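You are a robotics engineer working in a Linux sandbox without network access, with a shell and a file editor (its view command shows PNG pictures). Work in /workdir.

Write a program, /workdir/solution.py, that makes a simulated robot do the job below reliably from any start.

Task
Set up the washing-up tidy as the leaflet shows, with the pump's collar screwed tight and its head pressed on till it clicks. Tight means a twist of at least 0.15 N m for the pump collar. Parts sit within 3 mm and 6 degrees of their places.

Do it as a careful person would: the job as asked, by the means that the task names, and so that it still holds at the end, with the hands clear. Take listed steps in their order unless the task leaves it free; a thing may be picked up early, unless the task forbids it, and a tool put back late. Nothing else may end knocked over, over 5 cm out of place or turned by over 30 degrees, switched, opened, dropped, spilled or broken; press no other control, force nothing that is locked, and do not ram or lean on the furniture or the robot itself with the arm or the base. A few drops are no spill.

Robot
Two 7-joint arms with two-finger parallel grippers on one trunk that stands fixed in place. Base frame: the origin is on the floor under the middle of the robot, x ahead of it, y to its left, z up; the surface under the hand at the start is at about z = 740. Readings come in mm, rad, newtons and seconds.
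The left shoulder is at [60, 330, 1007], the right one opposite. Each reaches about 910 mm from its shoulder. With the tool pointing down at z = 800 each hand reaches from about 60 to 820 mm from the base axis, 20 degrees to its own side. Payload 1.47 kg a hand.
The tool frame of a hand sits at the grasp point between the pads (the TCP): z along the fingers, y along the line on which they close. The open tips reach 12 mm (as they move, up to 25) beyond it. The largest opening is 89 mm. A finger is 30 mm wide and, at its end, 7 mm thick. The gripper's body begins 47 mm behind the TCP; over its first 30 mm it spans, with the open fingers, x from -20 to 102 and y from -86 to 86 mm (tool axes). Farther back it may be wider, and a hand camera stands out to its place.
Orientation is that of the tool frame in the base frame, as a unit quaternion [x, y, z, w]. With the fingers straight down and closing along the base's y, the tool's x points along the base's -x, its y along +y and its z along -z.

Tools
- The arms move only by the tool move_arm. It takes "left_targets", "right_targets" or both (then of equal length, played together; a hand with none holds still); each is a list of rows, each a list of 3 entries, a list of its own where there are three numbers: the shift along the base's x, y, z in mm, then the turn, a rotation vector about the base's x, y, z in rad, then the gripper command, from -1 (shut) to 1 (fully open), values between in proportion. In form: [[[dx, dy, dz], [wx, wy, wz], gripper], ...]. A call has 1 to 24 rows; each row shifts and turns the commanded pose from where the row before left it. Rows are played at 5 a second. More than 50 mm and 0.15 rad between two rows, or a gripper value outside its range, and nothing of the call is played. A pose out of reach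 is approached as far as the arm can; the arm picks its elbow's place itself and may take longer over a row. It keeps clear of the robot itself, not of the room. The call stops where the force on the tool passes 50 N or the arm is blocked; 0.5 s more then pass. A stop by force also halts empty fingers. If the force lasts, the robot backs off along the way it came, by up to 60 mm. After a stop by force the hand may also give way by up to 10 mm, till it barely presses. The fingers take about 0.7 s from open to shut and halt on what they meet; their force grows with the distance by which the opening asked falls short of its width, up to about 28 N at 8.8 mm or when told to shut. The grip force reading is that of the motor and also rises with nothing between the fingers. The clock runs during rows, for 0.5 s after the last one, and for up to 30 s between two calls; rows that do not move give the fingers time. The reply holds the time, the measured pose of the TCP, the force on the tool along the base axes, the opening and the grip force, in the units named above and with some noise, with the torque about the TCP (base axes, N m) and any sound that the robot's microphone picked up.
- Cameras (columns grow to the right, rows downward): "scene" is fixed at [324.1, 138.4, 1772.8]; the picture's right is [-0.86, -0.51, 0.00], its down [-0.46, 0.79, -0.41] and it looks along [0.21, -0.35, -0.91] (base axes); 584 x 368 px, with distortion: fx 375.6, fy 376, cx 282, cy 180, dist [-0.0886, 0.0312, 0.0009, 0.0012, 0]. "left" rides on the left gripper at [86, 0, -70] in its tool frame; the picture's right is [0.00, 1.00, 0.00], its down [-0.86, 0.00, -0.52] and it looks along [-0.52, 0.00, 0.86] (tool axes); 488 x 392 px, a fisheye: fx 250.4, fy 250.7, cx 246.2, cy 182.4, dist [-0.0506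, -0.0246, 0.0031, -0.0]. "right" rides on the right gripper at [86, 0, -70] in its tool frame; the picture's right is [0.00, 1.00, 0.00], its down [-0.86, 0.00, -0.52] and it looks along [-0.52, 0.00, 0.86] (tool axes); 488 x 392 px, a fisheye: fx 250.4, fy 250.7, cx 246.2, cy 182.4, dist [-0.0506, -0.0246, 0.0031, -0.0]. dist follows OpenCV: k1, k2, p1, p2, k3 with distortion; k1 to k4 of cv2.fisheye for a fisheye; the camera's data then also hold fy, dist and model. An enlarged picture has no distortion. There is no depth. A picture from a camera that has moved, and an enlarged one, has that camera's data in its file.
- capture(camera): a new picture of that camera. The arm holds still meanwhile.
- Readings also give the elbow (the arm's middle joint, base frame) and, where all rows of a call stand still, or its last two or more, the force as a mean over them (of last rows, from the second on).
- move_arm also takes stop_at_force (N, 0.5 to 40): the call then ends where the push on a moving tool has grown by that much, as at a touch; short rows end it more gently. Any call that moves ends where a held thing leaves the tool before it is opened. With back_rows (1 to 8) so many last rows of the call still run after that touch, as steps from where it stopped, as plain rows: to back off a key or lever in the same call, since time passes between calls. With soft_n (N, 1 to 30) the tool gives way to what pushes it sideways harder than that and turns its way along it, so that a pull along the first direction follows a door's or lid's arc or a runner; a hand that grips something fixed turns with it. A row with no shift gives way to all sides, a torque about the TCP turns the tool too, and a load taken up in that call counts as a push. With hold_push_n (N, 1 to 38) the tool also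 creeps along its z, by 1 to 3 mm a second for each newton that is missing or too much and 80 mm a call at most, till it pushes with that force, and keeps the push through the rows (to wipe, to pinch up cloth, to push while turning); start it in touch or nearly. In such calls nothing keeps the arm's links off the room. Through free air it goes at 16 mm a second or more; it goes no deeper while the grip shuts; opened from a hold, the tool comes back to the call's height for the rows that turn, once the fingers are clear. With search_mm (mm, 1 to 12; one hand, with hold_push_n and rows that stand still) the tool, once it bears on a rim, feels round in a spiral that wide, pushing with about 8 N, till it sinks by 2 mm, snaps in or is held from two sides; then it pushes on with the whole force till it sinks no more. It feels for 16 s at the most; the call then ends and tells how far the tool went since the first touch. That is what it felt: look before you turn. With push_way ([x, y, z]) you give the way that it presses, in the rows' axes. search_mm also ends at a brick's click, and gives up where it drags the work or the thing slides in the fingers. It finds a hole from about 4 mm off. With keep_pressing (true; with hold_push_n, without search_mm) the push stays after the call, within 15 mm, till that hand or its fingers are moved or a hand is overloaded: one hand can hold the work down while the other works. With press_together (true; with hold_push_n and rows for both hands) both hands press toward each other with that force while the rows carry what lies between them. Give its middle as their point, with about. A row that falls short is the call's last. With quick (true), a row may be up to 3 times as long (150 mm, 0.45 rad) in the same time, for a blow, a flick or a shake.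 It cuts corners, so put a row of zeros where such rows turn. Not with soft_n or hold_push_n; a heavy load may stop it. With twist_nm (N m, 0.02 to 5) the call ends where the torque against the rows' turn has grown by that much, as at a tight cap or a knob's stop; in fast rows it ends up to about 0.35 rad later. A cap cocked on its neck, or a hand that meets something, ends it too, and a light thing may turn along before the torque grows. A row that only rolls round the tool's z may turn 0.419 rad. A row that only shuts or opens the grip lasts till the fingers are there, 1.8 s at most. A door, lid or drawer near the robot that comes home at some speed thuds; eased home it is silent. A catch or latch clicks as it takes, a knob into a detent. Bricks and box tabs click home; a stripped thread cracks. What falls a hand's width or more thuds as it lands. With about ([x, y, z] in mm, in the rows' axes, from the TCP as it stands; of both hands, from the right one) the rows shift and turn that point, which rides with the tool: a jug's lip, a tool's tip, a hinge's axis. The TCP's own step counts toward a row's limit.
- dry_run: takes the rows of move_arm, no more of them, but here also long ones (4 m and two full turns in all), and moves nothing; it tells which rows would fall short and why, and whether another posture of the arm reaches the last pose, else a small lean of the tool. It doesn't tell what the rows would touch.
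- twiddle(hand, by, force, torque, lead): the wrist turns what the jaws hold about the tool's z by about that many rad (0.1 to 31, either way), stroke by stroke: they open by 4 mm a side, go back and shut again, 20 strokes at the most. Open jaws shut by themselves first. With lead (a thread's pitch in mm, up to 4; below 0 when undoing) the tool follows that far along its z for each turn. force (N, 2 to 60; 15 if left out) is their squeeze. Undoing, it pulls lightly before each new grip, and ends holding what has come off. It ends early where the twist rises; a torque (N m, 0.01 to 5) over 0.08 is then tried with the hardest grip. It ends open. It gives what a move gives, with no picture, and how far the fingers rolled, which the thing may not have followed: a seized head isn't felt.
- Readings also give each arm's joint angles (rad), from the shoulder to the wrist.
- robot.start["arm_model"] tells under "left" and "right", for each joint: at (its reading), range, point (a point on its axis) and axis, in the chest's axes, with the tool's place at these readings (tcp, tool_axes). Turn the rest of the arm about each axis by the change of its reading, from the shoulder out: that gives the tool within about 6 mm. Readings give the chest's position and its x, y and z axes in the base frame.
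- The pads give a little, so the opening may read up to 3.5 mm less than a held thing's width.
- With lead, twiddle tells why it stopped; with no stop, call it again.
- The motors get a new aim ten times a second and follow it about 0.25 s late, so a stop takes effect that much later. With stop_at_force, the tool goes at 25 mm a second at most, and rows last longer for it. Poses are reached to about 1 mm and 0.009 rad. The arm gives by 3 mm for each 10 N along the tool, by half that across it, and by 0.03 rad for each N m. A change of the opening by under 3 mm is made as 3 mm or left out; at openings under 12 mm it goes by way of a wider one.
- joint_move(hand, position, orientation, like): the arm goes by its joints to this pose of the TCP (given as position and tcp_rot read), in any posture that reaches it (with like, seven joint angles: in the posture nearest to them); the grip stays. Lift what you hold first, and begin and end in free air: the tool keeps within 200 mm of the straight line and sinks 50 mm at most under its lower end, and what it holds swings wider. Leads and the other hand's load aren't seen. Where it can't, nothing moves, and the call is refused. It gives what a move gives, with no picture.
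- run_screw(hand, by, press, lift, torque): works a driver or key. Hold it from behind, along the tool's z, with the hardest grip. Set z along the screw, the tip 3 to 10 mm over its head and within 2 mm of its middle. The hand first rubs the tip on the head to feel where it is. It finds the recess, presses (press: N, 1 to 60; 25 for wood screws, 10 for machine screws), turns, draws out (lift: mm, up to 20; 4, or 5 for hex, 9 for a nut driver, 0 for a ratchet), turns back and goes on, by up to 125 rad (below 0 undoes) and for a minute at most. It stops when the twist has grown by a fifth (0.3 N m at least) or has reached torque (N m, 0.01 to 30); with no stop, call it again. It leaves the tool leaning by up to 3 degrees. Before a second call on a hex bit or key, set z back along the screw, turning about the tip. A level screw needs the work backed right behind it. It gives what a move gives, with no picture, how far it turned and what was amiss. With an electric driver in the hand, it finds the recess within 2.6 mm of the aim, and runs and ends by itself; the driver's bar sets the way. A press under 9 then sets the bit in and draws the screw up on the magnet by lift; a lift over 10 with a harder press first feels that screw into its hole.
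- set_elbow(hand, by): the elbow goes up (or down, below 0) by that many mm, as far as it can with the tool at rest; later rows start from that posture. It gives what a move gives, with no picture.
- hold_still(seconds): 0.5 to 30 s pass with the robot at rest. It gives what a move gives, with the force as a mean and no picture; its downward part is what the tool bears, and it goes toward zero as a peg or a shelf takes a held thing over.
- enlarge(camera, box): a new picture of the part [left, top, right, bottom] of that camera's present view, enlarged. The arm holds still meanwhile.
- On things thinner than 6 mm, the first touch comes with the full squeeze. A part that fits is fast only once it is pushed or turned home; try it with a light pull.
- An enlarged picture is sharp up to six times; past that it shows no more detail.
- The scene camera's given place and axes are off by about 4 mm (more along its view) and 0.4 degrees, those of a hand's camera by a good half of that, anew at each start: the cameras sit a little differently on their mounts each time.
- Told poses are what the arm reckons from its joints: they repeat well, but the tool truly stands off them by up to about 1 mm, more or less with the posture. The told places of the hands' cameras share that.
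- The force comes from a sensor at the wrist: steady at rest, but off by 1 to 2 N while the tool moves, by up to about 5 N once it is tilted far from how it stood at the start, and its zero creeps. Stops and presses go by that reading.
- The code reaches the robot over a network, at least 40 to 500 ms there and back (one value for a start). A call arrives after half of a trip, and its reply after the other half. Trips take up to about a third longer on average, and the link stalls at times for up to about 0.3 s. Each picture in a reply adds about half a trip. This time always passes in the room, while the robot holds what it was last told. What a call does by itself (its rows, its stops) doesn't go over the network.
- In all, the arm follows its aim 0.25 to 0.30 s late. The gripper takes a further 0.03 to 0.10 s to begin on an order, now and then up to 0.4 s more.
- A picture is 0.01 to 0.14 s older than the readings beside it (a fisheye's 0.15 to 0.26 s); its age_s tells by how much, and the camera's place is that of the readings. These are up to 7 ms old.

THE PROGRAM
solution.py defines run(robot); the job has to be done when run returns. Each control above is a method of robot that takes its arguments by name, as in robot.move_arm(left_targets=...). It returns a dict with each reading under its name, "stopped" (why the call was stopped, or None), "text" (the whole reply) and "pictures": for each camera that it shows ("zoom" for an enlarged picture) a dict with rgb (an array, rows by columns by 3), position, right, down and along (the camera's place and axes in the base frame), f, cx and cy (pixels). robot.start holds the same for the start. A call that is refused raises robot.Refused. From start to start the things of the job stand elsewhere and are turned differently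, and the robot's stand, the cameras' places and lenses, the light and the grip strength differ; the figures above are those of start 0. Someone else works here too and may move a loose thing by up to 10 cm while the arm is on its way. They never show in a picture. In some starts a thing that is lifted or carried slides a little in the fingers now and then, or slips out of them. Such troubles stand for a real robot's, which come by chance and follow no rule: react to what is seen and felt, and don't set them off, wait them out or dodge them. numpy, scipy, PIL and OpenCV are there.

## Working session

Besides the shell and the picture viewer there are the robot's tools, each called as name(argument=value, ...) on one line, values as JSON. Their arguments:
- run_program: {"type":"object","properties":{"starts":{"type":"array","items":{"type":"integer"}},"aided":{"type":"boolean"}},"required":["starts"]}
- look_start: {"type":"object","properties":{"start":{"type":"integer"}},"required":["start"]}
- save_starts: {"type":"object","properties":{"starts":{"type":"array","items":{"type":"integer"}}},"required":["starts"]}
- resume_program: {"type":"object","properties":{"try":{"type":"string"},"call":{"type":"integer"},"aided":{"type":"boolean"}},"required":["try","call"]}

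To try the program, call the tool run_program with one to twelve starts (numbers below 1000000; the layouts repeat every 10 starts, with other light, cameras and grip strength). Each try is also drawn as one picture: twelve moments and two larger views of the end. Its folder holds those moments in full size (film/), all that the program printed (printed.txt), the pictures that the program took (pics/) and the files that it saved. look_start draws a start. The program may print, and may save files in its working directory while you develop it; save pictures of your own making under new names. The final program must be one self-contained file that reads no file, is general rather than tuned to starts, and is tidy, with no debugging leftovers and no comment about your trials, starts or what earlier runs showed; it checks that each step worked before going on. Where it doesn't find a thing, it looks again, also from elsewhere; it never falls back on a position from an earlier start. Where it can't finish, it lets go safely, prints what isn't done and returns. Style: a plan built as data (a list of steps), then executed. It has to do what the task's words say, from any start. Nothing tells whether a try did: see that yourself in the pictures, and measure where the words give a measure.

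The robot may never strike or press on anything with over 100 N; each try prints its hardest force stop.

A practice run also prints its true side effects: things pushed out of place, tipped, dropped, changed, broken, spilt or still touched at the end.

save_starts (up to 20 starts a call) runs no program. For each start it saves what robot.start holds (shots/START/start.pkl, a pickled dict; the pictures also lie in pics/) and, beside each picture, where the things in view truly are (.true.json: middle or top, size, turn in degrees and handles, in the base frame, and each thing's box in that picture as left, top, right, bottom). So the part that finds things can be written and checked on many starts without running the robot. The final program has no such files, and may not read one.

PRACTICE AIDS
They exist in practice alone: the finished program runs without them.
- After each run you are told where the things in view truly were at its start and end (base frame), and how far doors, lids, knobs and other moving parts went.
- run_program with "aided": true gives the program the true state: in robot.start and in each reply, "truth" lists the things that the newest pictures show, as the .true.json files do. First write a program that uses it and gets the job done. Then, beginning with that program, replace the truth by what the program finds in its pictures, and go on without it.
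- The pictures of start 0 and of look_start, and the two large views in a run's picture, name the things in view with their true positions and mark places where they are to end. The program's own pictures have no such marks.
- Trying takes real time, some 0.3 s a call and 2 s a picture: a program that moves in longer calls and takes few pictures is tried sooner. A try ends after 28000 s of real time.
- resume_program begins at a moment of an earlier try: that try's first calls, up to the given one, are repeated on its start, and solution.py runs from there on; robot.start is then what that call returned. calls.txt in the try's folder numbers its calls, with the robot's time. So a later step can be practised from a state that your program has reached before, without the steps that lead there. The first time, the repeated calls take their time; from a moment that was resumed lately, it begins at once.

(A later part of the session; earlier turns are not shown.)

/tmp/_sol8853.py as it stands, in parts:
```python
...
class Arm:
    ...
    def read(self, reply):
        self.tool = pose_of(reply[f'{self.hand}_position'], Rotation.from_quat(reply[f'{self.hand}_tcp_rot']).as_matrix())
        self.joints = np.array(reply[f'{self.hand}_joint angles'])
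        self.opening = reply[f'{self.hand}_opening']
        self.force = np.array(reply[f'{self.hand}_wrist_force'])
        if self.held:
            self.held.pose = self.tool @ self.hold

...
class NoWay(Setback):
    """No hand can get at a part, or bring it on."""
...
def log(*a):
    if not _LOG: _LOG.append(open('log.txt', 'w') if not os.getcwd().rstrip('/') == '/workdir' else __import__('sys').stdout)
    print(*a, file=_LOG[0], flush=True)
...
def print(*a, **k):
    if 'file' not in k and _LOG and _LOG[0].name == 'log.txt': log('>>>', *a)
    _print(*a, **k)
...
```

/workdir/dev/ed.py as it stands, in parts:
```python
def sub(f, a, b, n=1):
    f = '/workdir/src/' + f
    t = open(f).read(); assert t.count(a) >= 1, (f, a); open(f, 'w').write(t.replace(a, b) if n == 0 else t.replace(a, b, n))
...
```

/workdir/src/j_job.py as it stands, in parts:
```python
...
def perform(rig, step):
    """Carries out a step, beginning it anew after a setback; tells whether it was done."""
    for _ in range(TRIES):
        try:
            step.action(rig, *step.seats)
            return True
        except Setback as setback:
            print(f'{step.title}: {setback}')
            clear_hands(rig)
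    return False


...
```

```bash
cd /workdir; cat src/h_sight.py; cat dev/build.py; cat dev/hooks.py; cat dev/brief.sh; cat dev/ed.py
```

```text
# ---------------------------------------------------------------- finding and measuring the things

TALLEST = TABLE + 170                           # no part stands higher
AREA = np.array([(-270, -560), (370, 500)])     # where parts may lie, from the tray's middle
NEARBY = 190                                    # a lost part is first sought this far round its last place
TILES = [(-70, -280), (220, -280), (220, 0), (-70, 0), (-70, 290), (220, 290)]


def corners(thing, margin, pose=None):
    """The corners of the box round a thing."""
    box = zip(thing.mesh.points.min(axis=0) - margin, thing.mesh.points.max(axis=0) + margin)
    return carry(thing.pose if pose is None else pose, list(itertools.product(*box)))


def landmarks(thing, pose=None):
    return carry(thing.pose if pose is None else pose, thing.balls[5::10, :3])


def patch(centre, half):
    """Points spread over a square of the bench."""
    return np.array([(centre[0] + a, centre[1] + b, TABLE + 20) for a, b in itertools.product((-half, 0, half), repeat=2)])


def nearer_arm(rig, point):
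    return min(rig.arms, key=lambda arm: abs(arm.pivots[0, 1] - point[1]))


def two_views(rig, points, frame, but, worker=None):
    """Pictures of `frame` by both cameras, from different sides; a worker's camera stays where it is."""
    if worker is None:
        worker = nearer_arm(rig, points.mean(axis=0))
        if length((rig.other(worker).tool[:3, 3] - points.mean(axis=0))[:2]) < 150:
            rig.park(rig.other(worker))
        rig.watch(worker, points, but=but)
    rig.watch(rig.other(worker), points, [(worker.tool @ CAMERA)[:3, 3]], but)
    views = [view for view in (rig.snap(rig.other(worker), frame), rig.snap(worker, frame)) if view]
    if not views:
        raise Setback('neither camera faces the work')
    return views


def identify(rig, thing, pose, worker=None):
    """Takes a close look at where a thing is thought to lie; gives its best fit there or near by, if any is convincing."""
    views = two_views(rig, landmarks(thing, pose), corners(thing, 22, pose), thing.stack, worker)
    search = Search(thing, views, rig.placed(*thing.stack))
    rivals = search.candidates(carry(pose, thing.mesh.middle)[:2] + [[-30], [30]], rig.homes(thing), 2400)
    return search.best([pose] + rivals[:4])


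def confirm(rig, thing, worker=None):
    """Sees that a thing still lies about where it did, and takes its pose anew."""
    guess = identify(rig, thing, thing.pose, worker)
    if guess is None:
        thing.lose()
        raise Setback(f'the {thing.name} is not where it was')
    thing.move_to(guess.pose)


def single_out(rig, thing, poses):
    """Looks closely at up to three of these places, till one shows the thing plainly; it takes the best pose seen."""
    guesses = []
    for _ in range(3):
        if poses and not any(guess.closure > PLAIN for guess in guesses):
            guesses += filter(None, [identify(rig, thing, poses[0])])
            poses = [pose for pose in poses if length(carry(pose - poses[0], thing.mesh.middle)) > 25]
    if guesses:
        thing.move_to(max(guesses, key=attrgetter('closure')).pose)


def look_over(rig, centre, earlier):
    """Pictures a square of the bench from above, from another side than the earlier pictures of it."""
    arm = nearer_arm(rig, centre)
    if abs(rig.other(arm).tool[1, 3] - centre[1]) < 330:
        rig.park(rig.other(arm))
    rig.watch(arm, patch(centre, 80), [view.eye for view in earlier], [rig.things.tray], (400, 470), 0.95)
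    return [view for view in [rig.snap(arm, patch(centre, 165))] if view]


def whereabouts(thing, middle, reach):
    """The corners of the area in which a thing may lie: clear of the walls, and within reach of its last place."""
    area = middle + AREA + thing.mesh.radius * np.array([(0, 1), (-1, 0)])
    return area if thing.last is None else np.clip(carry(thing.last, thing.mesh.middle)[:2] + [[-reach], [reach]], *area)


def seek(rig, things):
    """Looks for lost things: first round where they last were, then all over the bench, then from other sides."""
    middle = (rig.things.tray.last if rig.things.tray.pose is None else rig.things.tray.pose)[:2, 3]
    nearby = [tuple(carry(thing.last, thing.mesh.middle)[:2]) for thing in things if thing.last is not None]
    tiles, pictures = [tuple(middle + tile) for tile in TILES], {}
    for arm in rig.arms:
        rig.park(arm)
    with rig.keeping_above(TALLEST):
        for centres, reach in [(2 * nearby, NEARBY)] + 3 * [(tiles, np.inf)]:
            for centre in centres:
                pictures[centre] = pictures.get(centre, []) + look_over(rig, centre, pictures.get(centre, []))
            views = sum(pictures.values(), [])
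            if centres is tiles:
                measure(rig, [Guess(thing, thing.pose, GROUNDED) for thing in (rig.things.board, rig.things.leaflet)], views)
            for thing in (thing for thing in things if thing.pose is None and views):
                poses = Search(thing, views, rig.placed(*thing.stack)).candidates(whereabouts(thing, middle, reach), rig.homes(thing))
                log('  seek', thing.name, [(carry(p, thing.mesh.middle).round().tolist(), round(float(MERITS[id(p)]), 2)) for p in poses[:3]])  # dev
                holders = [seat.pose for seat in rig.seats_of(thing) if seat.base is rig.things.board and thing.last is None]
                single_out(rig, thing, holders + poses)
            if all(thing.pose is not None for thing in things):
                return


def trace(rig, seat):
    """Looks for a lost part in its seat, wherever that is by now; one that is covered by others is taken to be there."""
    if seat.base.pose is not None:
        with suppress(Setback):
            confirm(rig, seat.base)
    need(rig, seat.base, seat.frame)
    if seat.part.riders:
        seat.part.move_to(seat.pose)
    else:
        single_out(rig, seat.part, [seat.pose])


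def need(rig, *things):
    """Makes sure that the poses of these things are known."""
    for thing in things:
        for seat in vars(rig.seats).values():
            if thing.pose is None and seat.part is thing and thing in seat.base.riders:
                trace(rig, seat)
        if thing.pose is None:
            seek(rig, [thing])
        if thing.pose is None:
            raise Setback(f'the {thing.name} is not to be found')


def overview(rig):
    """Finds the board, the tray and the leaflet in wide pictures from high up."""
    fixtures, views = (rig.things.board, rig.things.tray, rig.things.leaflet), []
    for _ in range(3):
        for arm in rig.arms:
            centre = (640, 0.35 * arm.pivots[0, 1])
            rig.park(rig.other(arm))
            rig.watch(arm, patch(centre, 100), [view.eye for view in views if view.arm is arm], (), (520, 600), 0.9)
            views += [view for view in [rig.snap(arm, patch(centre, 330))] if view]
            arm.white = np.median([view.rgb[::4, ::4] for view in views if view.arm is arm], axis=(0, 1, 2))
        for thing in (thing for thing in fixtures if thing.pose is None):
            search = Search(thing, views, rig.placed())
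            guess = search.best(search.candidates(BENCH, count=30000)[:4])
            thing.pose = guess and search.relief.settle(thing, levelled(guess.pose, thing.mesh.middle)[None])[0]
        if all(thing.pose is not None for thing in fixtures):
            return
    raise Setback('the board, the tray and the leaflet are not all in sight')


def calibrate(rig):
    """Finds how the cameras sit on their mounts, from pictures of the tray from six sides."""
    tray, views = rig.things.tray, []
    for _, arm in itertools.product(range(3), rig.arms):
        rig.park(rig.other(arm))
        rig.watch(arm, landmarks(tray), [view.eye for view in views if view.arm is arm], [tray], (280, 340))
        views += [view for view in [rig.snap(arm, corners(tray, 12))] if view]
    guess, = fit([Guess(tray, tray.pose, GROUNDED * [1, 1, 0.25, 1, 1, 1])], views, [], WIDE + FINE, True, 500)
    show(guess, views, [])  # dev
    for arm in rig.arms: log('   mount', np.round(twist_between(np.eye(4), arm.mount, np.zeros(3)) * [1, 1, 1, 57.3, 57.3, 57.3], 2))  # dev
    if guess.score < SURE:
        tray.lose()
        raise Setback('the tray is not where it seemed to be')
    tray.pose = guess.pose


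def survey(rig):
    things = rig.things
    with rig.keeping_above(UNSEEN):
        overview(rig)
    with rig.keeping_above(TALLEST):
        calibrate(rig)
    seek(rig, [things.barrel, things.rail, things.flask, things.cradle, things.brush, things.dish, things.head, things.collar])


def measure(rig, guesses, views):
    """Fits the guesses to the views together. Things that fit take their new poses; the others are given back."""
    others = [(thing.mesh, thing.pose) for thing in rig.placed(*(guess.thing for guess in guesses))]
    for guess in guesses:
        guess.pose = refit(guess, views, others + [other.body for other in guesses if other is not guess]).pose
    fit(guesses, views, others, FINE[1:])
    for guess in guesses: show(guess, views, others + [g.body for g in guesses if g is not guess], guess.score < KEPT)  # dev
    for guess in reversed(guesses):
        if guess.score > KEPT:
            guess.thing.move_to(guess.pose)
    for arm in rig.arms:
        if arm.held:
            arm.hold = inv(arm.tool) @ arm.held.pose
    return [guess.thing for guess in guesses if guess.score <= KEPT]


def guess_hold(arm):
    """A guess at the pose of what is held, which may have slid or swung between the pads."""
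    twists = [np.hstack([-sag * Z, side * swing * DEG * arm.tool[:3, 1]])
              for swing, sag in ((7, 0), (7, 8), (18, 0), (18, 8), (36, 0), (36, 8), (60, 0), (85, 0)) for side in (-1, 1)]
    return Guess(arm.held, arm.held.pose, LOOSE, [twisted(arm.held.pose, twist, arm.tool[:3, 3]) for twist in twists])


def guess_lean(thing):
    """A guess at the pose of a thing that was stood up and may have tipped."""
    return Guess(thing, thing.pose, LOOSE, [thing.pose @ turned(5 * DEG * axis) for axis in (X, Y, -X, -Y)])


def guess_upright(thing):
    return Guess(thing, levelled(thing.pose, thing.mesh.middle), LEVEL)


def seat_views(rig, seat, worker=None):
    """Two pictures of a part and the rim of its seat."""
    rim = carry(seat.pose, list(itertools.product((-25, 25), (-25, 25), (seat.depth - 15, seat.depth))))
    points = np.vstack([landmarks(seat.part)[::2], rim[1::2] + 8 * Z])
    return two_views(rig, points, np.vstack([corners(seat.part, 10), rim]), seat.part.stack, worker)


def inspect(rig, seat, worker=None):
    """Measures a part against its seat and tells whether it sits there."""
    part, base = seat.part, seat.base
    views = seat_views(rig, seat, worker)
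    unseen = measure(rig, [guess_lean(part), guess_upright(base)], views)
    if part in unseen or (unseen and not seat.holds):
        for thing in unseen:
            thing.lose()
        raise Setback(f'the {unseen[0].name} is not seen in its place')
    log('   seated miss', np.round(seat.miss * [1, 1, 1, 57.3, 57.3, 57.3], 1), seat.holds)  # dev
    base.riders = base.riders | {part} if seat.holds else base.riders - {part}
    return seat.holds
import sys, glob, re, pickle
final = '--final' in sys.argv
text = ''.join(open(f).read() for f in sorted(glob.glob('/workdir/src/*.py')))
if final:
    text = ''.join(l for l in text.splitlines(True) if not l.rstrip().endswith('# dev'))
else:
    text += open('/workdir/dev/hooks.py').read()
    for f in sys.argv[1:]:
        if f.endswith('.pkl'):
            text += 'RESUME = pickle.loads(%r)\n' % open(f, 'rb').read(); print('resume at call', pickle.load(open(f, 'rb'))['call'])
        else: text += open(f).read()
open('/workdir/solution.py', 'w').write(text)
compile(text, 'solution.py', 'exec'); print(len(text.splitlines()), 'lines')


# ======================================================== development only
import pickle, time, re, os, traceback
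from PIL import Image
np.set_printoptions(suppress=True, linewidth=200, precision=2)
SHOWN, MERITS, NOTED, LAST = [], {}, [], {}
_LOG = []
def log(*a):
    if not _LOG: _LOG.append(open('log.txt', 'w') if not os.getcwd().rstrip('/') == '/workdir' else __import__('sys').stdout)
    print(*a, file=_LOG[0], flush=True)
_print = print
def print(*a, **k):
    if 'file' not in k and _LOG and _LOG[0].name == 'log.txt': log('>>>', *a)
    _print(*a, **k)
def describe(m):
    a, b = m.start @ m.grip['tool'], m.end @ m.grip['tool']
    f = lambda t: 'tilt %.0f az %.0f cam %.0f' % (angle_between(t[:3, 2], -Z) / DEG, heading(t[:3, 2]) / DEG, heading(t[:3, 0]) / DEG)
    return '%s cost %.1f w %.0f flaw %.1f %s | %s -> %s at %s up %s' % (m.arm.hand, m.cost, m.grip['width'], m.grip['flaw'], m.kind, f(a), f(b), np.round(m.end[:3, 3]), np.round(m.end[:3, 2], 1))
def overlay(v, mesh, pose, others):
    im = np.clip(v.rgb * 1.3, 0, 255).astype('u1').copy()
    for u in v.project(carry(pose, v.outline(mesh, pose, 300, others)[0]))[0]:
        cv2.circle(im, (int(round(u[0])), int(round(u[1]))), 1, (255, 0, 255), -1)
    up = -v.pose[2, :2]
    k = int(round(np.arctan2(up[0], up[1]) / (np.pi / 2))) % 4
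    return np.ascontiguousarray(np.rot90(im, -k))
def note(search, g):
    NOTED.append('t%.0f s%.2f C%.2f g%.0f c%.2f' % (angle_between(g.pose[:3, 2], Z) / DEG, g.score, g.closure, g.gain, search.rate(g.pose[None], 2.0)[1][0]))
def show(g, views, others, bad=False):
    n = len(SHOWN); SHOWN.append(g.thing.name)
    log('   [%d]%s %s mid %s tilt %.1f yaw %.1f score %.2f C %.2f %s share %s moved %.1f' % (n, ' BAD' * bool(bad), g.thing.name, np.round(g.middle, 1), angle_between(g.pose[:3, 2], Z) / DEG, heading(g.pose[:3, 0]) / DEG, g.score, g.closure, g.scores, g.shares,
        length(g.middle - g.thing.middle) if g.thing.pose is not None else -1), '{%s}' % ' | '.join(NOTED) if len(NOTED) > 1 or (bad and NOTED) else '')
    NOTED.clear()
    if views and _LOG[0].name == 'log.txt':
        os.makedirs('fits', exist_ok=True)
        Image.fromarray(np.hstack([cv2.resize(overlay(v, *g.body, others), (488, 488)) for v in views[:6]])).save('fits/%03d.jpg' % n, quality=88)
        pickle.dump(dict(name=g.thing.name, pose=g.pose, views=[v.raw for v in views], poses={k: t.pose for k, t in vars(LAST['rig'].things).items()}, mounts={a.hand: a.mount for a in LAST['rig'].arms}, whites={a.hand: a.white for a in LAST['rig'].arms}), open('fits/%03d.pkl' % n, 'wb'))
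_V0 = View.__init__
def _vinit(s, p, a, b):
    _V0(s, p, a, b); s.raw = dict(hand=a.hand, pic={k: v for k, v in p.items() if k != 'rgb'}, png=cv2.imencode('.png', p['rgb'])[1], balls=b.astype('f4'))
View.__init__ = _vinit
NAMES = {'tidy tray': 'tray', 'tidy parts board': 'board', 'sponge cradle': 'cradle', 'brush dish': 'dish', 'palm brush': 'brush', 'square flask': 'flask', 'pump barrel': 'barrel', 'pump collar': 'collar', 'pump head': 'head', 'cloth rail': 'rail'}
def watch_reply(rig, control, arguments, reply):
    LAST['t'] = reply.get('t'); LAST['rig'] = rig
    heard = reply['text'].partition('heard:')[2].split('\n')[0]
    stop = reply['stopped'] or ''
    if heard or (stop and not ('as much as was asked' in stop and arguments.get('stop_at_force', 0) <= 4)) or control == 'twiddle' or 'search_mm' in arguments:
        extra = [l for l in reply['text'].split('\n') if re.match('fingers|strokes|search|felt', l)]
        log('   ! call %d t %.0f' % (rig.robot.n, reply['t']), control, arguments.get('stop_at_force', ''), stop[:150], 'HEARD' * bool(heard), heard, *extra)
        if 'search_mm' in arguments: log(reply['text'].split('\n')[-3:])
class Counted:
    def __init__(s, robot): s.r, s.n, s.start, s.Refused = robot, 0, {**RESUME['start'], 'pictures': RESUME['lens']} if RESUME else robot.start, robot.Refused
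    def __getattr__(s, name):
        f = getattr(s.r, name)
        def g(**k):
            r = f(**k); s.n += 1
            return r
        return g
RESUME = None
def skip_step(rig, k, step):
    if RESUME and k < RESUME['step']: return True
    st = {'poses': {n: t.pose for n, t in vars(rig.things).items()}, 'lasts': {n: t.last for n, t in vars(rig.things).items()}, 'riders': {n: [r.name for r in t.riders] for n, t in vars(rig.things).items()},
          'mounts': [a.mount for a in rig.arms], 'whites': [a.white for a in rig.arms], 'orders': [a.order for a in rig.arms], 'joints': [a.joints for a in rig.arms], 'call': rig.robot.n, 'step': k,
          'start': {n: v for n, v in rig.robot.start.items() if n != 'pictures'}, 'lens': {a.hand: {**a.lens, 'rgb': np.zeros(a.lens['rgb'].shape[:2] + (0,))} for a in rig.arms}}
    pickle.dump(st, open('state%d.pkl' % k, 'wb')); log('STEP', k, step.title, 'call', rig.robot.n, 't', LAST.get('t'), 'cpu %.0f' % time.process_time())
def restore(robot, st):
    robot.start = {**st['start'], 'pictures': st['lens']}; robot.n = st['call']
    rig = Rig(robot); by = {t.name: t for t in vars(rig.things).values()}
    for n, p in st['poses'].items():
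        t = getattr(rig.things, n); t.pose, t.last, t.riders = p, st['lasts'][n], {by[r] for r in st['riders'][n]}
    for a, m, o, w, j in zip(rig.arms, st['mounts'], st['orders'], st['whites'], st['joints']): a.mount, a.order, a.white, a.joints = m, o, w, j; a.tool = a.tools(j[None])[0]
    rig.floor = TABLE; LAST['rig'] = rig
    return rig
def maybe_resumed(rig):
    log('start')
    if not RESUME: return rig
    rig = restore(rig.robot, RESUME); rig.call('hold_still', seconds=0.5)
    return rig
def meddle(at, seat, attempt): return at
def verdict(rig): log('END call', rig.robot.n, 't', LAST.get('t'), 'cpu %.0f' % time.process_time())
#!/bin/bash
# brief.sh run : the notable lines of a run's log
grep -E "BAD|>>>|^   !|  move |changed|refused|posture|searched|False|STEP|END|seek" runs/$1/log.txt | sed -E 's/np.float64//g; s/: the force on the tool changed by.*//; s/ cpu [0-9]+//' | cut -c1-${2:-210}
def sub(f, a, b, n=1):
    f = '/workdir/src/' + f
    t = open(f).read(); assert t.count(a) >= 1, (f, a); open(f, 'w').write(t.replace(a, b) if n == 0 else t.replace(a, b, n))
def between(f, a, b, new):
    f = '/workdir/src/' + f
    t = open(f).read(); i = t.index(a); j = t.index(b, i) if b else len(t); open(f, 'w').write(t[:i] + new + t[j:])
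```

```bash
cd /workdir; python3 - <<'E'
exec(open('dev/ed.py').read())
sub('j_job.py', '''    """Carries out a step, beginning it anew after a setback; tells whether it was done."""''', '''    """Carries out a step, beginning it anew after a setback of any kind; tells whether it was done."""''')
sub('j_job.py', '''        except Setback as setback:
            print(f'{step.title}: {setback}')
''', '''        except Exception as setback:
            if not isinstance(setback, Setback): log('>>> CRASH', traceback.format_exc())  # dev
            print(f'{step.title}: {setback}')
''')
E
cat dev/x_drop.py dev/x_aside.py; ls runs | tail -14; ls runs/036_start101; dev/brief.sh 036_start101 170
```

```text
# fault injection: every part is let fall once somewhere on its way
DROPQ, DRNG = {'sponge cradle', 'brush dish', 'palm brush', 'flask', 'pump barrel', 'pump collar', 'pump head', 'cloth rail'}, []
_travel = Rig.travel
def travel(rig, arm, tool, work):
    if arm.held and arm.held.name in DROPQ:
        if not DRNG: DRNG.append(np.random.default_rng(int(rig.robot.start['pictures']['left']['f'] * 1000)))
        DROPQ.remove(arm.held.name)
        (joints,), _ = arm.solve(tool[None], arm.solve(work[None])[0])
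        rig.park(rig.other(arm))
        stops = [arm.joints] + (find_route(arm, rig.room(arm), joints) or [arm.joints])
        s = DRNG[0].uniform(0, len(stops) - 1); k = int(s)
        rig.follow(arm, stops[1:k + 1] + [stops[k] + (s - k) * (stops[k + 1] - stops[k])])
        log('   DROP', arm.held.name, 'from', np.round(arm.held.middle))
        way = unit((tool - arm.tool)[:3, 3] * (1, 1, 0)) * 4
        r = rig.robot.move_arm(**{arm.hand + '_targets': [[way.tolist(), [0, 0, 0], min(1.0, (arm.opening + 14) / 44 - 1)]] * 4})
        arm.read(r); thing, arm.held = arm.held, None; arm.order = min(1.0, arm.opening / 44 - 1); thing.lose()
        raise Setback('the %s was let fall by the test' % thing.name)
    _travel(rig, arm, tool, work)
Rig.travel = travel

def meddle(at, seat, attempt):
    off = {'pump collar': 3.2, 'pump head': 2.2, 'cloth rail': 2.6, 'pump barrel': 4}.get(seat.part.name, 2.6)
    log('   MEDDLE', off, attempt)
    return shifted(at, off * unit(np.array([0.8, 0.6, 0])))
032_start44
033_start40
034_start43
035_start43
036_start100
036_start101
036_start102
036_start103
036_start104
036_start105
036_start106
036_start107
036_start108
036_start109
calls.txt
film
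film.png
fits
log.txt
pics
printed.txt
solution.py
state0.pkl
state1.pkl
state10.pkl
state11.pkl
state12.pkl
state2.pkl
state3.pkl
state4.pkl
state5.pkl
state6.pkl
state7.pkl
state8.pkl
state9.pkl
STEP 0 find the tray and the parts call 0 t None
  seek pump barrel [([651.0, 195.0, 823.0], 0.59)]
  seek cloth rail [([704.0, 0.0, 823.0], 0.46)]
  seek flask [([585.0, 204.0, 810.0], 0.29), ([579.0, 207.0, 811.0], 0.25), ([551.0, 207.0, 777.0], 0.24)]
  seek sponge cradle [([487.0, -237.0, 775.0], 0.3), ([493.0, -249.0, 777.0], 0.28), ([502.0, -234.0, 775.0], 0.28)]
   posture [ 0.8  -0.04 -0.    2.15  0.29  0.61  2.56] got [ 0.55 -0.04  0.25  2.15  0.31  0.61  2.55]
  seek palm brush [([698.0, -176.0, 786.0], 0.35), ([697.0, -193.0, 772.0], 0.19), ([692.0, -193.0, 774.0], 0.19)]
  seek brush dish [([615.0, -204.0, 765.0], 0.54), ([615.0, -204.0, 764.0], 0.46), ([609.0, -211.0, 776.0], 0.37)]
  seek pump head [([671.0, 28.0, 761.0], 0.48), ([671.0, 25.0, 760.0], 0.36), ([678.0, 26.0, 761.0], 0.35)]
  seek pump collar [([743.0, 175.0, 750.0], 0.62), ([743.0, 173.0, 754.0], 0.48), ([737.0, 78.0, 758.0], 0.41)]
STEP 1 set the sponge cradle into the middle pocket call 85 t 144.2
  move sponge cradle right cost 0.1 w 52 flaw 0.0 seat | tilt 0 az -17 cam 98 -> tilt 0 az 0 cam -90 at [548.  10. 759.] up [0. 0. 1.]
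  move sponge cradle right cost 0.1 w 52 flaw 0.0 seat | tilt 0 az 4 cam 98 -> tilt 0 az 125 cam -90 at [548.  10. 759.] up [0. 0. 1.]
STEP 2 set the brush dish into the round pocket call 115 t 203.7
  move brush dish right cost 1.5 w 54 flaw 0.5 seat | tilt 0 az -36 cam -79 -> tilt 0 az 0 cam 15 at [549. -72. 760.] up [0. 0. 1.]
  move brush dish right cost 0.8 w 54 flaw 0.5 seat | tilt 0 az 167 cam -79 -> tilt 0 az -115 cam -75 at [549. -72. 760.] up [0. 0. 1.]
STEP 3 stand the brush in its dish call 145 t 251.1
  move palm brush right cost 0.7 w 42 flaw 0.0 seat | tilt 0 az -2 cam -77 -> tilt 0 az 0 cam 165 at [549. -72. 765.] up [0. 0. 1.]
  move palm brush right cost 1.4 w 42 flaw 0.0 seat | tilt 0 az -110 cam -77 -> tilt 1 az -139 cam -105 at [549. -72. 765.] up [0. 0. 1.]
STEP 4 stand the flask in the square pocket call 171 t 293.1
  move flask left cost 0.0 w 52 flaw 0.0 seat | tilt 0 az 84 cam -5 -> tilt 0 az 0 cam -90 at [562.  93. 760.] up [0. 0. 1.]
  move flask left cost 0.0 w 52 flaw 0.0 seat | tilt 0 az -3 cam -5 -> tilt 0 az 167 cam 0 at [562.  93. 760.] up [0. 0. 1.]
STEP 5 hang the pump barrel in the flask call 202 t 343.2
  move pump barrel left cost 0.3 w 15 flaw 0.0 seat | tilt 0 az -127 cam 14 -> tilt 0 az 0 cam -45 at [560.  92. 775.] up [0. 0. 1.]
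  move pump barrel left cost 0.3 w 15 flaw 0.0 seat | tilt 0 az -56 cam 14 -> tilt 0 az -39 cam 105 at [560.  92. 775.] up [0. 0. 1.]
STEP 6 screw the collar on tight call 233 t 398.8
  move pump collar left cost 1.1 w 36 flaw 0.7 seat | tilt 0 az 129 cam 2 -> tilt 0 az 0 cam -0 at [561.  91. 868.] up [0. 0. 1.]
  move pump collar left cost 0.4 w 36 flaw 0.7 seat | tilt 0 az 163 cam 2 -> tilt 2 az -30 cam -150 at [561.  91. 868.] up [0. 0. 1.]
   ! call 258 t 444 move_arm 6 stopped in row 16 (left hand)
   ! call 274 t 537 twiddle  the twist at the wrist rose to the torque asked for   fingers rolled: 15.917 strokes: 8
STEP 7 press the pump head on till it clicks call 280 t 543.4
  move pump head left cost 17.9 w 7 flaw 8.0 set down | tilt 33 az 26 cam -84 -> tilt 33 az 163 cam 53 at [528. 252. 754.] up [0. 0. 1.]
  move pump head left cost 7.7 w 7 flaw 8.0 set down | tilt 33 az 27 cam -84 -> tilt 33 az -151 cam 99 at [516. 257. 754.] up [0. 0. 1.]
  move pump head left cost 0.0 w 24 flaw 0.0 seat | tilt 0 az -81 cam -105 -> tilt 0 az 75 cam -105 at [561.  93. 905.] up [0. 0. 1.]
  move pump head left cost 0.0 w 24 flaw 0.0 seat | tilt 1 az -89 cam -105 -> tilt 1 az -72 cam -105 at [561.  93. 905.] up [0. 0. 1.]
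   ! call 329 t 634 move_arm 6 stopped in row 4 (left hand)
   ! call 334 t 640 move_arm   HEARD  snap
STEP 8 point the spout at the cradle call 340 t 646.5
STEP 9 stand the cloth rail in its holes call 340 t 646.5
  move cloth rail right cost 1.1 w 6 flaw 0.0 seat | tilt 15 az -0 cam 90 -> tilt 15 az -0 cam 90 at [598. -25. 759.] up [0. 0. 1.]
  move cloth rail right cost 0.9 w 6 flaw 0.0 seat | tilt 15 az 0 cam 90 -> tilt 14 az -1 cam 90 at [598. -25. 759.] up [0. 0. 1.]
STEP 10 set the cloth rail upright call 370 t 696.6
STEP 11 check that all still sits call 370 t 696.6
   final sponge cradle [-0.9 -0.1  0.8  0.1  0.7  0. ] True False
   final brush dish [-1.3  0.5  0.7  0.   0.1 -0. ] True False
   final palm brush [-0.6 -0.1 -1.3  0.2  0.1 -0. ] True False
   final flask [ 0.3 -0.9 -0.2 -0.2  0.2 -1.8] True False
   final pump head [-0.8  0.9  2.2 -0.1  0.1 -0.1] True False
   final cloth rail [-1.5 -0.9 -0.1  0.1  0.2 -0.3] True False
STEP 12 draw the hands back call 375 t 703.9
>>> The washing-up tidy is set up.
END call 377 t 711.5
```

```bash
cd /workdir; cat > dev/x_way.py <<'E'

_next_move, WAYQ = next_move, {'pump head'}
def next_move(rig, seat, direct):
    if seat.part.name in WAYQ:
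        WAYQ.remove(seat.part.name); raise NoWay('test')
    return _next_move(rig, seat, direct)
E
python3 dev/build.py dev/x_way.py runs/036_start101/state7.pkl
```

```text
resume at call 280
2270 lines
```

resume_program(try="036_start101", call=280)

```text
start 101: the program ran to its end; ended at 949 s after 245 calls; force stops 0; side effects: none; picture: runs/037_start101/film.png
truly, at the start (base frame, mm): sponge cradle middle [492.0, -235.0, 771.0], turned 97.0 degrees; brush dish middle [616.0, -205.0, 763.0], turned -90.0 degrees; palm brush middle [698.0, -176.0, 786.0], turned -84.0 degrees; square flask middle [585.0, 205.0, 810.0], turned -5.0 degrees; pump barrel middle [651.0, 195.0, 823.0], turned -90.0 degrees; cloth rail middle [704.0, 0.0, 823.0], turned -90.0 degrees; pump collar middle [742.0, 175.0, 749.0], turned 40.0 degrees; pump head middle [672.0, 29.0, 761.0], turned 88.0 degrees; tidy tray middle [561.0, 10.0, 762.0], turned -90.0 degrees; tidy parts board middle [586.0, 10.0, 767.0], turned -90.0 degrees; tidy leaflet middle [843.0, -310.0, 873.0], turned -88.0 degrees
truly, at the end (base frame, mm): sponge cradle middle [549.0, 10.0, 780.0], turned -90.0 degrees; brush dish middle [548.0, -72.0, 772.0], turned -86.0 degrees; palm brush middle [549.0, -72.0, 800.0], turned -113.0 degrees; square flask middle [562.0, 92.0, 819.0], turned 0.0 degrees; pump barrel middle [562.0, 92.0, 843.0], turned 1.0 degrees; cloth rail middle [598.0, -25.0, 828.0], turned -90.0 degrees; pump collar middle [562.0, 92.0, 876.0], turned 55.0 degrees; pump head middle [562.0, 75.0, 914.0], turned -91.0 degrees
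press the pump head on till it clicks: the pump barrel is not seen where it should be
The washing-up tidy is set up.
```

```bash
cd /workdir; cut -c1-230 runs/037_start101/log.txt
```

```text
start
STEP 7 press the pump head on till it clicks call 281 t 545.4 cpu 1
  move cloth rail left cost 52.5 w 6 flaw 0.0 set down | tilt 60 az 0 cam -90 -> tilt 30 az -90 cam -0 at [516. 171. 757.] up [0. 1. 0.]
   [0] cloth rail mid [703.3   0.9 822.9] tilt 0.1 yaw -90.0 score 0.71 C 0.65 [0.79 0.65] share [0.77 0.69] moved 1.2 {t0 s0.70 C0.65 g417 c0.80 | t0 s0.70 C0.65 g417 c0.80}
   gripped 5.9 of 6.0 off [-0.4 -0.3 -0. ] force [-2.6  1.7  3.1]
   [1] cloth rail mid [703.2   1.1 877.7] tilt 0.1 yaw -90.0 score 0.77 C 0.67 [0.81 0.74] share [0.91 0.69] moved 0.3 
  move cloth rail left cost 48.2 w 6 flaw 0.0 set down | tilt 60 az 0 cam -90 -> tilt 30 az -91 cam 0 at [516. 171. 757.] up [0. 1. 0.]
   bears at [ 0.8  0.2 -3.3 -0.  -0.2  0.1] force [-1.7  0.4  1.8]
  move pump head left cost 11.1 w 59 flaw 4.0 set down | tilt 0 az -118 cam -2 -> tilt 0 az 0 cam 90 at [693. 120. 753.] up [0. 0. 1.]
   [2] pump head mid [671.1  28.9 761.1] tilt 0.1 yaw 87.9 score 0.81 C 0.72 [0.82 0.83] share [0.74 0.61] moved 0.8 {t0 s0.80 C0.69 g158 c0.56 | t0 s0.80 C0.69 g158 c0.56 | t0 s0.77 C0.63 g107 c0.44 | t0 s0.42 C0.11 g53 c0.75 | t
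   gripped 58.7 of 59.0 off [ 0.3  0.4 -0.1] force [ 0.  -0.2  0.2]
   [3] pump head mid [670.9  29.6 787. ] tilt 0.2 yaw 88.2 score 0.84 C 0.78 [0.77 0.92] share [0.59 0.87] moved 1.6 
  move pump head left cost 6.7 w 59 flaw 4.0 set down | tilt 0 az 17 cam -2 -> tilt 0 az 149 cam 90 at [693. 120. 753.] up [0. 0. 1.]
   bears at [ 0.8 -0.6 -2.   0.1  0.3 -0.1] force [ 0.4 -0.3  0.8]
  move pump head left cost 0.0 w 24 flaw 0.0 seat | tilt 0 az 158 cam -15 -> tilt 0 az 0 cam 75 at [561.  93. 905.] up [0. 0. 1.]
   [4] pump head mid [676.  121.2 761.3] tilt 0.1 yaw 179.4 score 0.85 C 0.84 [0.85 0.87] share [0.91 1.  ] moved 2.0 {t0 s0.84 C0.84 g230 c0.58 | t0 s0.84 C0.84 g230 c0.58 | t173 s0.47 C0.36 g98 c0.46 | t0 s0.63 C0.65 g126 c0.47 
   gripped 23.8 of 23.5 off [-0.3  0.5 -0.4] force [ 0.  -0.1  0.5]
   [5] pump head mid [675.8 121.7 787.5] tilt 0.2 yaw 179.8 score 0.82 C 0.75 [0.8  0.88] share [0.71 0.77] moved 1.4 
  move pump head left cost 0.0 w 24 flaw 0.0 seat | tilt 0 az 19 cam -16 -> tilt 0 az 161 cam 75 at [561.  93. 905.] up [0. 0. 1.]
   [6] pump head mid [560.   76.7 935.9] tilt 0.3 yaw -90.3 score 0.76 C 0.72 [0.75 0.81] share [0.67 0.73] moved 0.9 
   [7] pump barrel mid [560.2  92.2 845.3] tilt 0.0 yaw -74.9 score 0.72 C 0.34 [0.84 0.7 ] share [0.25 0.3 ] moved 1.0 
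   miss [  0.   -1.8 -20.    0.2   0.2   0.2]
   ! call 352 t 676 move_arm 6 stopped in row 3 (left hand): the force on the tool changed by as much as was asked; the commanded pose now lies on the row's line, as far along as th  
   bears at [ 0.5 -0.2  7.3  0.1 -0.2  0.2] force [-0.8  0.2  1.7]
   push [-0.2  0.  -0.1] [-0.3  0.1  3.2] 0
   push [-0.1  0.1 -1.7] [-0.6 -0.4  4.8] 0
   push [ 0.4  0.1 -2.3] [-1.3  0.2  8.4] 0
   push [ 0.9 -0.1 -2.9] [-2.   1.5 11.3] 0
   ! call 357 t 683 move_arm   HEARD  snap
   push [ 0.1  0.  -8.1] [-1.6  0.5  9.5] 1
   ease [-0.4  0.  -8.1] [ 1.7 -0.3  1.5]
   [8] pump head mid [560.5  74.8 915.3] tilt 0.3 yaw -89.6 score 0.87 C 0.90 [0.92 0.84] share [0.9 1. ] moved 0.4 
   [9] pump barrel mid [561.7  96.2 844.3] tilt 0.0 yaw -76.0 score 0.44 C 0.08 [0.31 0.6 ] share [0.12 0.19] moved 4.4 
   seated miss [ 1.4  4.  -0.5  0.  -0.3 -0.5] False
  move pump head right cost 0.0 w 24 flaw 0.0 seat | tilt 0 az -171 cam -105 -> tilt 0 az 75 cam -105 at [562.  96. 904.] up [0. 0. 1.]
   [10] pump head mid [561.9  75.3 915. ] tilt 0.1 yaw -89.8 score 0.83 C 0.89 [0.79 0.9 ] share [1. 1.] moved 1.6 {t0 s0.84 C0.87 g232 c0.95 | t0 s0.84 C0.87 g232 c0.95 | t88 s0.40 C0.18 g65 c0.77 | t86 s0.37 C0.22 g55 c0.86 | t9
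   gripped 23.8 of 23.5 off [-0.2  0.1  0.6] force [-0.1  0.3  1. ]
   [11] pump head mid [562.5  75.  939.8] tilt 0.8 yaw -89.4 score 0.76 C 0.75 [0.77 0.78] share [0.67 0.83] moved 0.6 
  move pump head right cost 0.0 w 24 flaw 0.0 seat | tilt 0 az 37 cam -105 -> tilt 1 az -25 cam -106 at [562.  96. 904.] up [0. 0. 1.]
   [12] pump head mid [560.4  78.7 933.9] tilt 0.5 yaw -90.0 score 0.83 C 0.82 [0.85 0.84] share [0.56 0.86] moved 0.5 
   [13] BAD pump barrel mid [563.3  92.6 843.6] tilt 0.0 yaw -74.8 score 0.18 C 0.04 [0.23 0.15] share [0.27 0.23] moved 4.0 
>>> press the pump head on till it clicks: the pump barrel is not seen where it should be
   bears at [-0.1  0.4  0.2 -0.2 -0.3 -0. ] force [ 0.2  0.2 -0.6]
   [14] BAD flask mid [560.9  92.6 819.1] tilt 0.0 yaw -178.8 score 0.41 C 0.26 [0.43 0.41] share [0.81 0.88] moved 2.4 {t0 s0.41 C0.26 g164 c0.86 | t0 s0.41 C0.26 g158 c0.90}
   [15] BAD tray mid [562.1   9.9 762.1] tilt 0.1 yaw -90.4 score 0.41 C 0.28 [0.44 0.4 ] share [1. 1.] moved 1.5 {t0 s0.41 C0.28 g441 c0.39 | t0 s0.41 C0.27 g440 c0.39}
  seek tray [([562.0, 10.0, 762.0], 0.24)]
   [16] BAD tray mid [560.8  10.  761.7] tilt 0.0 yaw -89.7 score 0.41 C 0.29 [0.35 0.48] share [1. 1.] moved -1.0 {t0 s0.41 C0.29 g446 c0.39 | t0 s0.41 C0.29 g446 c0.39}
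   [17] board mid [585.8  10.1 766.1] tilt 0.3 yaw -89.9 score 0.73 C 0.71 [0.81 0.71 0.61 0.74 0.71 0.76 0.81 0.74] share [0.83 0.88 0.55 0.45 0.62 0.44 0.42 0.47] moved 0.4 
   [18] leaflet mid [ 822.1 -310.7  870.8] tilt 0.7 yaw -88.0 score 0.65 C 0.63 [0.63 0.66 0.29 0.71 0.63 0.   0.   0.  ] share [0.14 0.09 0.04 0.65 0.21 0.   0.   0.  ] moved 0.9 
  seek tray [([561.0, 11.0, 762.0], 0.27)]
   [19] tray mid [560.9  10.  761.5] tilt 0.1 yaw -89.7 score 0.43 C 0.29 [0.41 0.46] share [0.94 1.  ] moved -1.0 {t0 s0.43 C0.36 g489 c0.33 | t0 s0.43 C0.36 g490 c0.33}
  seek pump head [([561.0, 75.0, 916.0], 0.31), ([427.0, 181.0, 760.0], 0.29), ([380.0, 212.0, 753.0], 0.21)]
   [20] pump head mid [561.4  75.1 914.8] tilt 0.1 yaw -89.7 score 0.81 C 0.77 [0.82 0.82] share [1. 1.] moved -1.0 {t0 s0.81 C0.80 g208 c0.93 | t0 s0.81 C0.80 g208 c0.93 | t90 s0.33 C0.10 g37 c0.84 | t90 s0.33 C0.10 g38 c0.87 | t
   [21] pump head mid [561.2  75.2 915.2] tilt 0.4 yaw -89.7 score 0.85 C 0.83 [0.87 0.86] share [1. 1.] moved 0.5 
   [22] pump barrel mid [561.   88.7 841.9] tilt 0.0 yaw -75.1 score 0.50 C 0.11 [0.58 0.52] share [0.13 0.18] moved 3.5 
   seated miss [-0.2 -3.9 -2.8  0.2  0.3  0. ] True
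   [23] pump head mid [561.9  75.6 915.2] tilt 0.3 yaw -89.6 score 0.90 C 0.85 [0.88 0.95] share [0.98 0.8 ] moved 0.8 
   [24] pump barrel mid [561.4  92.3 844.9] tilt 0.0 yaw -75.6 score 0.37 C 0.19 [0.35 0.41] share [0.43 0.49] moved 4.7 
   seated miss [-0.4 -0.7  0.2  0.3  0.2 -0.1] True
   bears at [ 0.5  0.2 -0.8 -0.   0.1  0.3] force [0.2 0.1 1.1]
   push [-0.1  0.1  0. ] [-0.8 -0.4  3.5] 1
   push [ 0.   0.  -0.1] [-0.4 -0.7  6.8] 1
   push [ 0.4  0.3 -0.3] [-0.9 -1.  10.5] 1
   push [ 0.3  0.3 -0.4] [-0.9 -1.2 13.7] 1
   push [ 0.3  0.4 -0.5] [-1.2 -1.6 15.6] 1
   push [ 0.5  0.5 -0.9] [-0.5 -1.3 18.9] 1
   push [ 0.4  0.4 -0.9] [-1.5 -2.4 22.2] 1
   push [ 0.2  0.4 -1. ] [-0.5 -2.  25. ] 1
   push [ 0.4  0.5 -1.1] [-1.  -0.8 27.6] 1
   push [ 0.6  0.6 -1.1] [-1.8 -2.5 32.5] 1
   push [ 0.4  0.6 -1.1] [-2.4 -2.8 36.6] 1
   ease [-2. -1.  0.] [ 2.6  2.5 13.2]
   ease [-2.5 -1.5  0.3] [1.4 1.4 6.2]
   ease [-3.  -2.5  0.6] [1.3 0.8 3.4]
   ease [-2.4 -2.7  0.8] [1.1 1.  2. ]
   [25] pump head mid [562.1  75.5 915.1] tilt 1.1 yaw -90.5 score 0.89 C 0.86 [0.88 0.94] share [1.   0.86] moved 0.3 
   [26] pump barrel mid [561.9  92.7 845.6] tilt 0.0 yaw -74.1 score 0.37 C 0.17 [0.37 0.4 ] share [0.32 0.33] moved 1.0 
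   seated miss [-0.2 -0.2  1.1  0.3 -1.1  0.9] True
STEP 8 point the spout at the cradle call 485 t 876.0 cpu 49
STEP 9 stand the cloth rail in its holes call 485 t 876.0 cpu 49
  move cloth rail left cost 27.6 w 6 flaw 0.0 seat | tilt 15 az -89 cam 0 -> tilt 75 az 0 cam -90 at [598. -25. 758.] up [0. 0. 1.]
   [27] cloth rail mid [517.2 240.8 751.9] tilt 90.0 yaw -179.8 score 0.63 C 0.45 [0.67 0.61] share [1.   0.92] moved 1.8 {t90 s0.59 C0.45 g498 c0.88 | t90 s0.63 C0.45 g555 c0.88}
   gripped 5.6 of 6.0 off [-0.1 -1.  -0.2] force [-0.8  0.   0.8]
   [28] cloth rail mid [516.8 240.  778.8] tilt 89.9 yaw 0.6 score 0.76 C 0.68 [0.73 0.84] share [0.88 0.66] moved 2.1 
  move cloth rail left cost 24.5 w 6 flaw 0.0 seat | tilt 15 az -88 cam 1 -> tilt 75 az -0 cam -90 at [598. -25. 758.] up [0. 0. 1.]
   [29] cloth rail mid [598.6 -23.8 852.2] tilt 0.3 yaw -89.7 score 0.68 C 0.59 [0.7  0.67] share [0.9  0.65] moved 1.0 
   [30] tray mid [560.7  10.4 760.3] tilt 0.2 yaw -90.1 score 0.56 C 0.30 [0.52 0.64] share [0.33 0.4 ] moved 1.3 
   miss [ -1.4  -0.8 -25.8  -0.    0.3  -0.4]
   bears at [ 0.   0.3  1.7 -0.   0.1 -0.1] force [-3.1  2.8  3.9]
   [31] cloth rail mid [596.7 -24.7 828. ] tilt 0.1 yaw -90.1 score 0.72 C 0.70 [0.63 0.84] share [0.91 0.83] moved 0.9 
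   [32] tray mid [558.7  10.6 763.1] tilt 0.0 yaw -90.0 score 0.57 C 0.10 [0.52 0.73] share [0.52 0.23] moved 3.5 
   seated miss [-1.   0.5  1.4  0.1  0.   0.1] True
STEP 10 set the cloth rail upright call 517 t 928.9 cpu 59
STEP 11 check that all still sits call 517 t 928.9 cpu 59
   [33] cloth rail mid [598.1 -25.9 828.7] tilt 0.2 yaw -90.0 score 0.64 C 0.54 [0.68 0.62] share [0.84 0.93] moved 2.0 
   [34] pump head mid [561.1  74.9 914.3] tilt 0.9 yaw -90.6 score 0.79 C 0.75 [0.87 0.73] share [1. 1.] moved 3.0 
   [35] flask mid [562.3  91.2 819.4] tilt 0.1 yaw -177.2 score 0.50 C 0.28 [0.51 0.52] share [0.47 0.47] moved 4.1 
   [36] palm brush mid [548.8 -72.1 801.1] tilt 0.2 yaw 75.5 score 0.55 C 0.50 [0.57 0.55] share [0.73 0.5 ] moved 3.1 
   [37] brush dish mid [548.2 -72.5 772.6] tilt 0.1 yaw 103.4 score 0.72 C 0.51 [0.79 0.69] share [0.43 0.38] moved 2.7 
   [38] sponge cradle mid [548.   10.4 780.6] tilt 0.4 yaw 90.4 score 0.49 C 0.34 [0.57 0.43] share [0.79 0.81] moved 2.1 
   [39] tray mid [562.1   9.  761.8] tilt 0.3 yaw -90.2 score 0.55 C 0.54 [0.63 0.48] share [0.62 0.53] moved 4.0 
   final sponge cradle [ 1.  -1.4 -1.1 -0.   0.4 -0.6] True False
   final brush dish [ 0.6 -0.5 -1.1  0.1 -0.  -0. ] True False
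   final palm brush [-0.6 -0.2 -0.7  0.2  0.  -0. ] True False
   final flask [-0.1 -0.2 -0.3  0.1  0.1 -2.9] True False
   final pump head [ 2.5 -0.2  2.9  0.2 -0.9  0.4] True False
   final cloth rail [ 0.9 -0.  -1.   0.2 -0.1 -0.2] True False
STEP 12 draw the hands back call 523 t 940.3 cpu 62
>>> The washing-up tidy is set up.
END call 525 t 948.9 cpu 62
```

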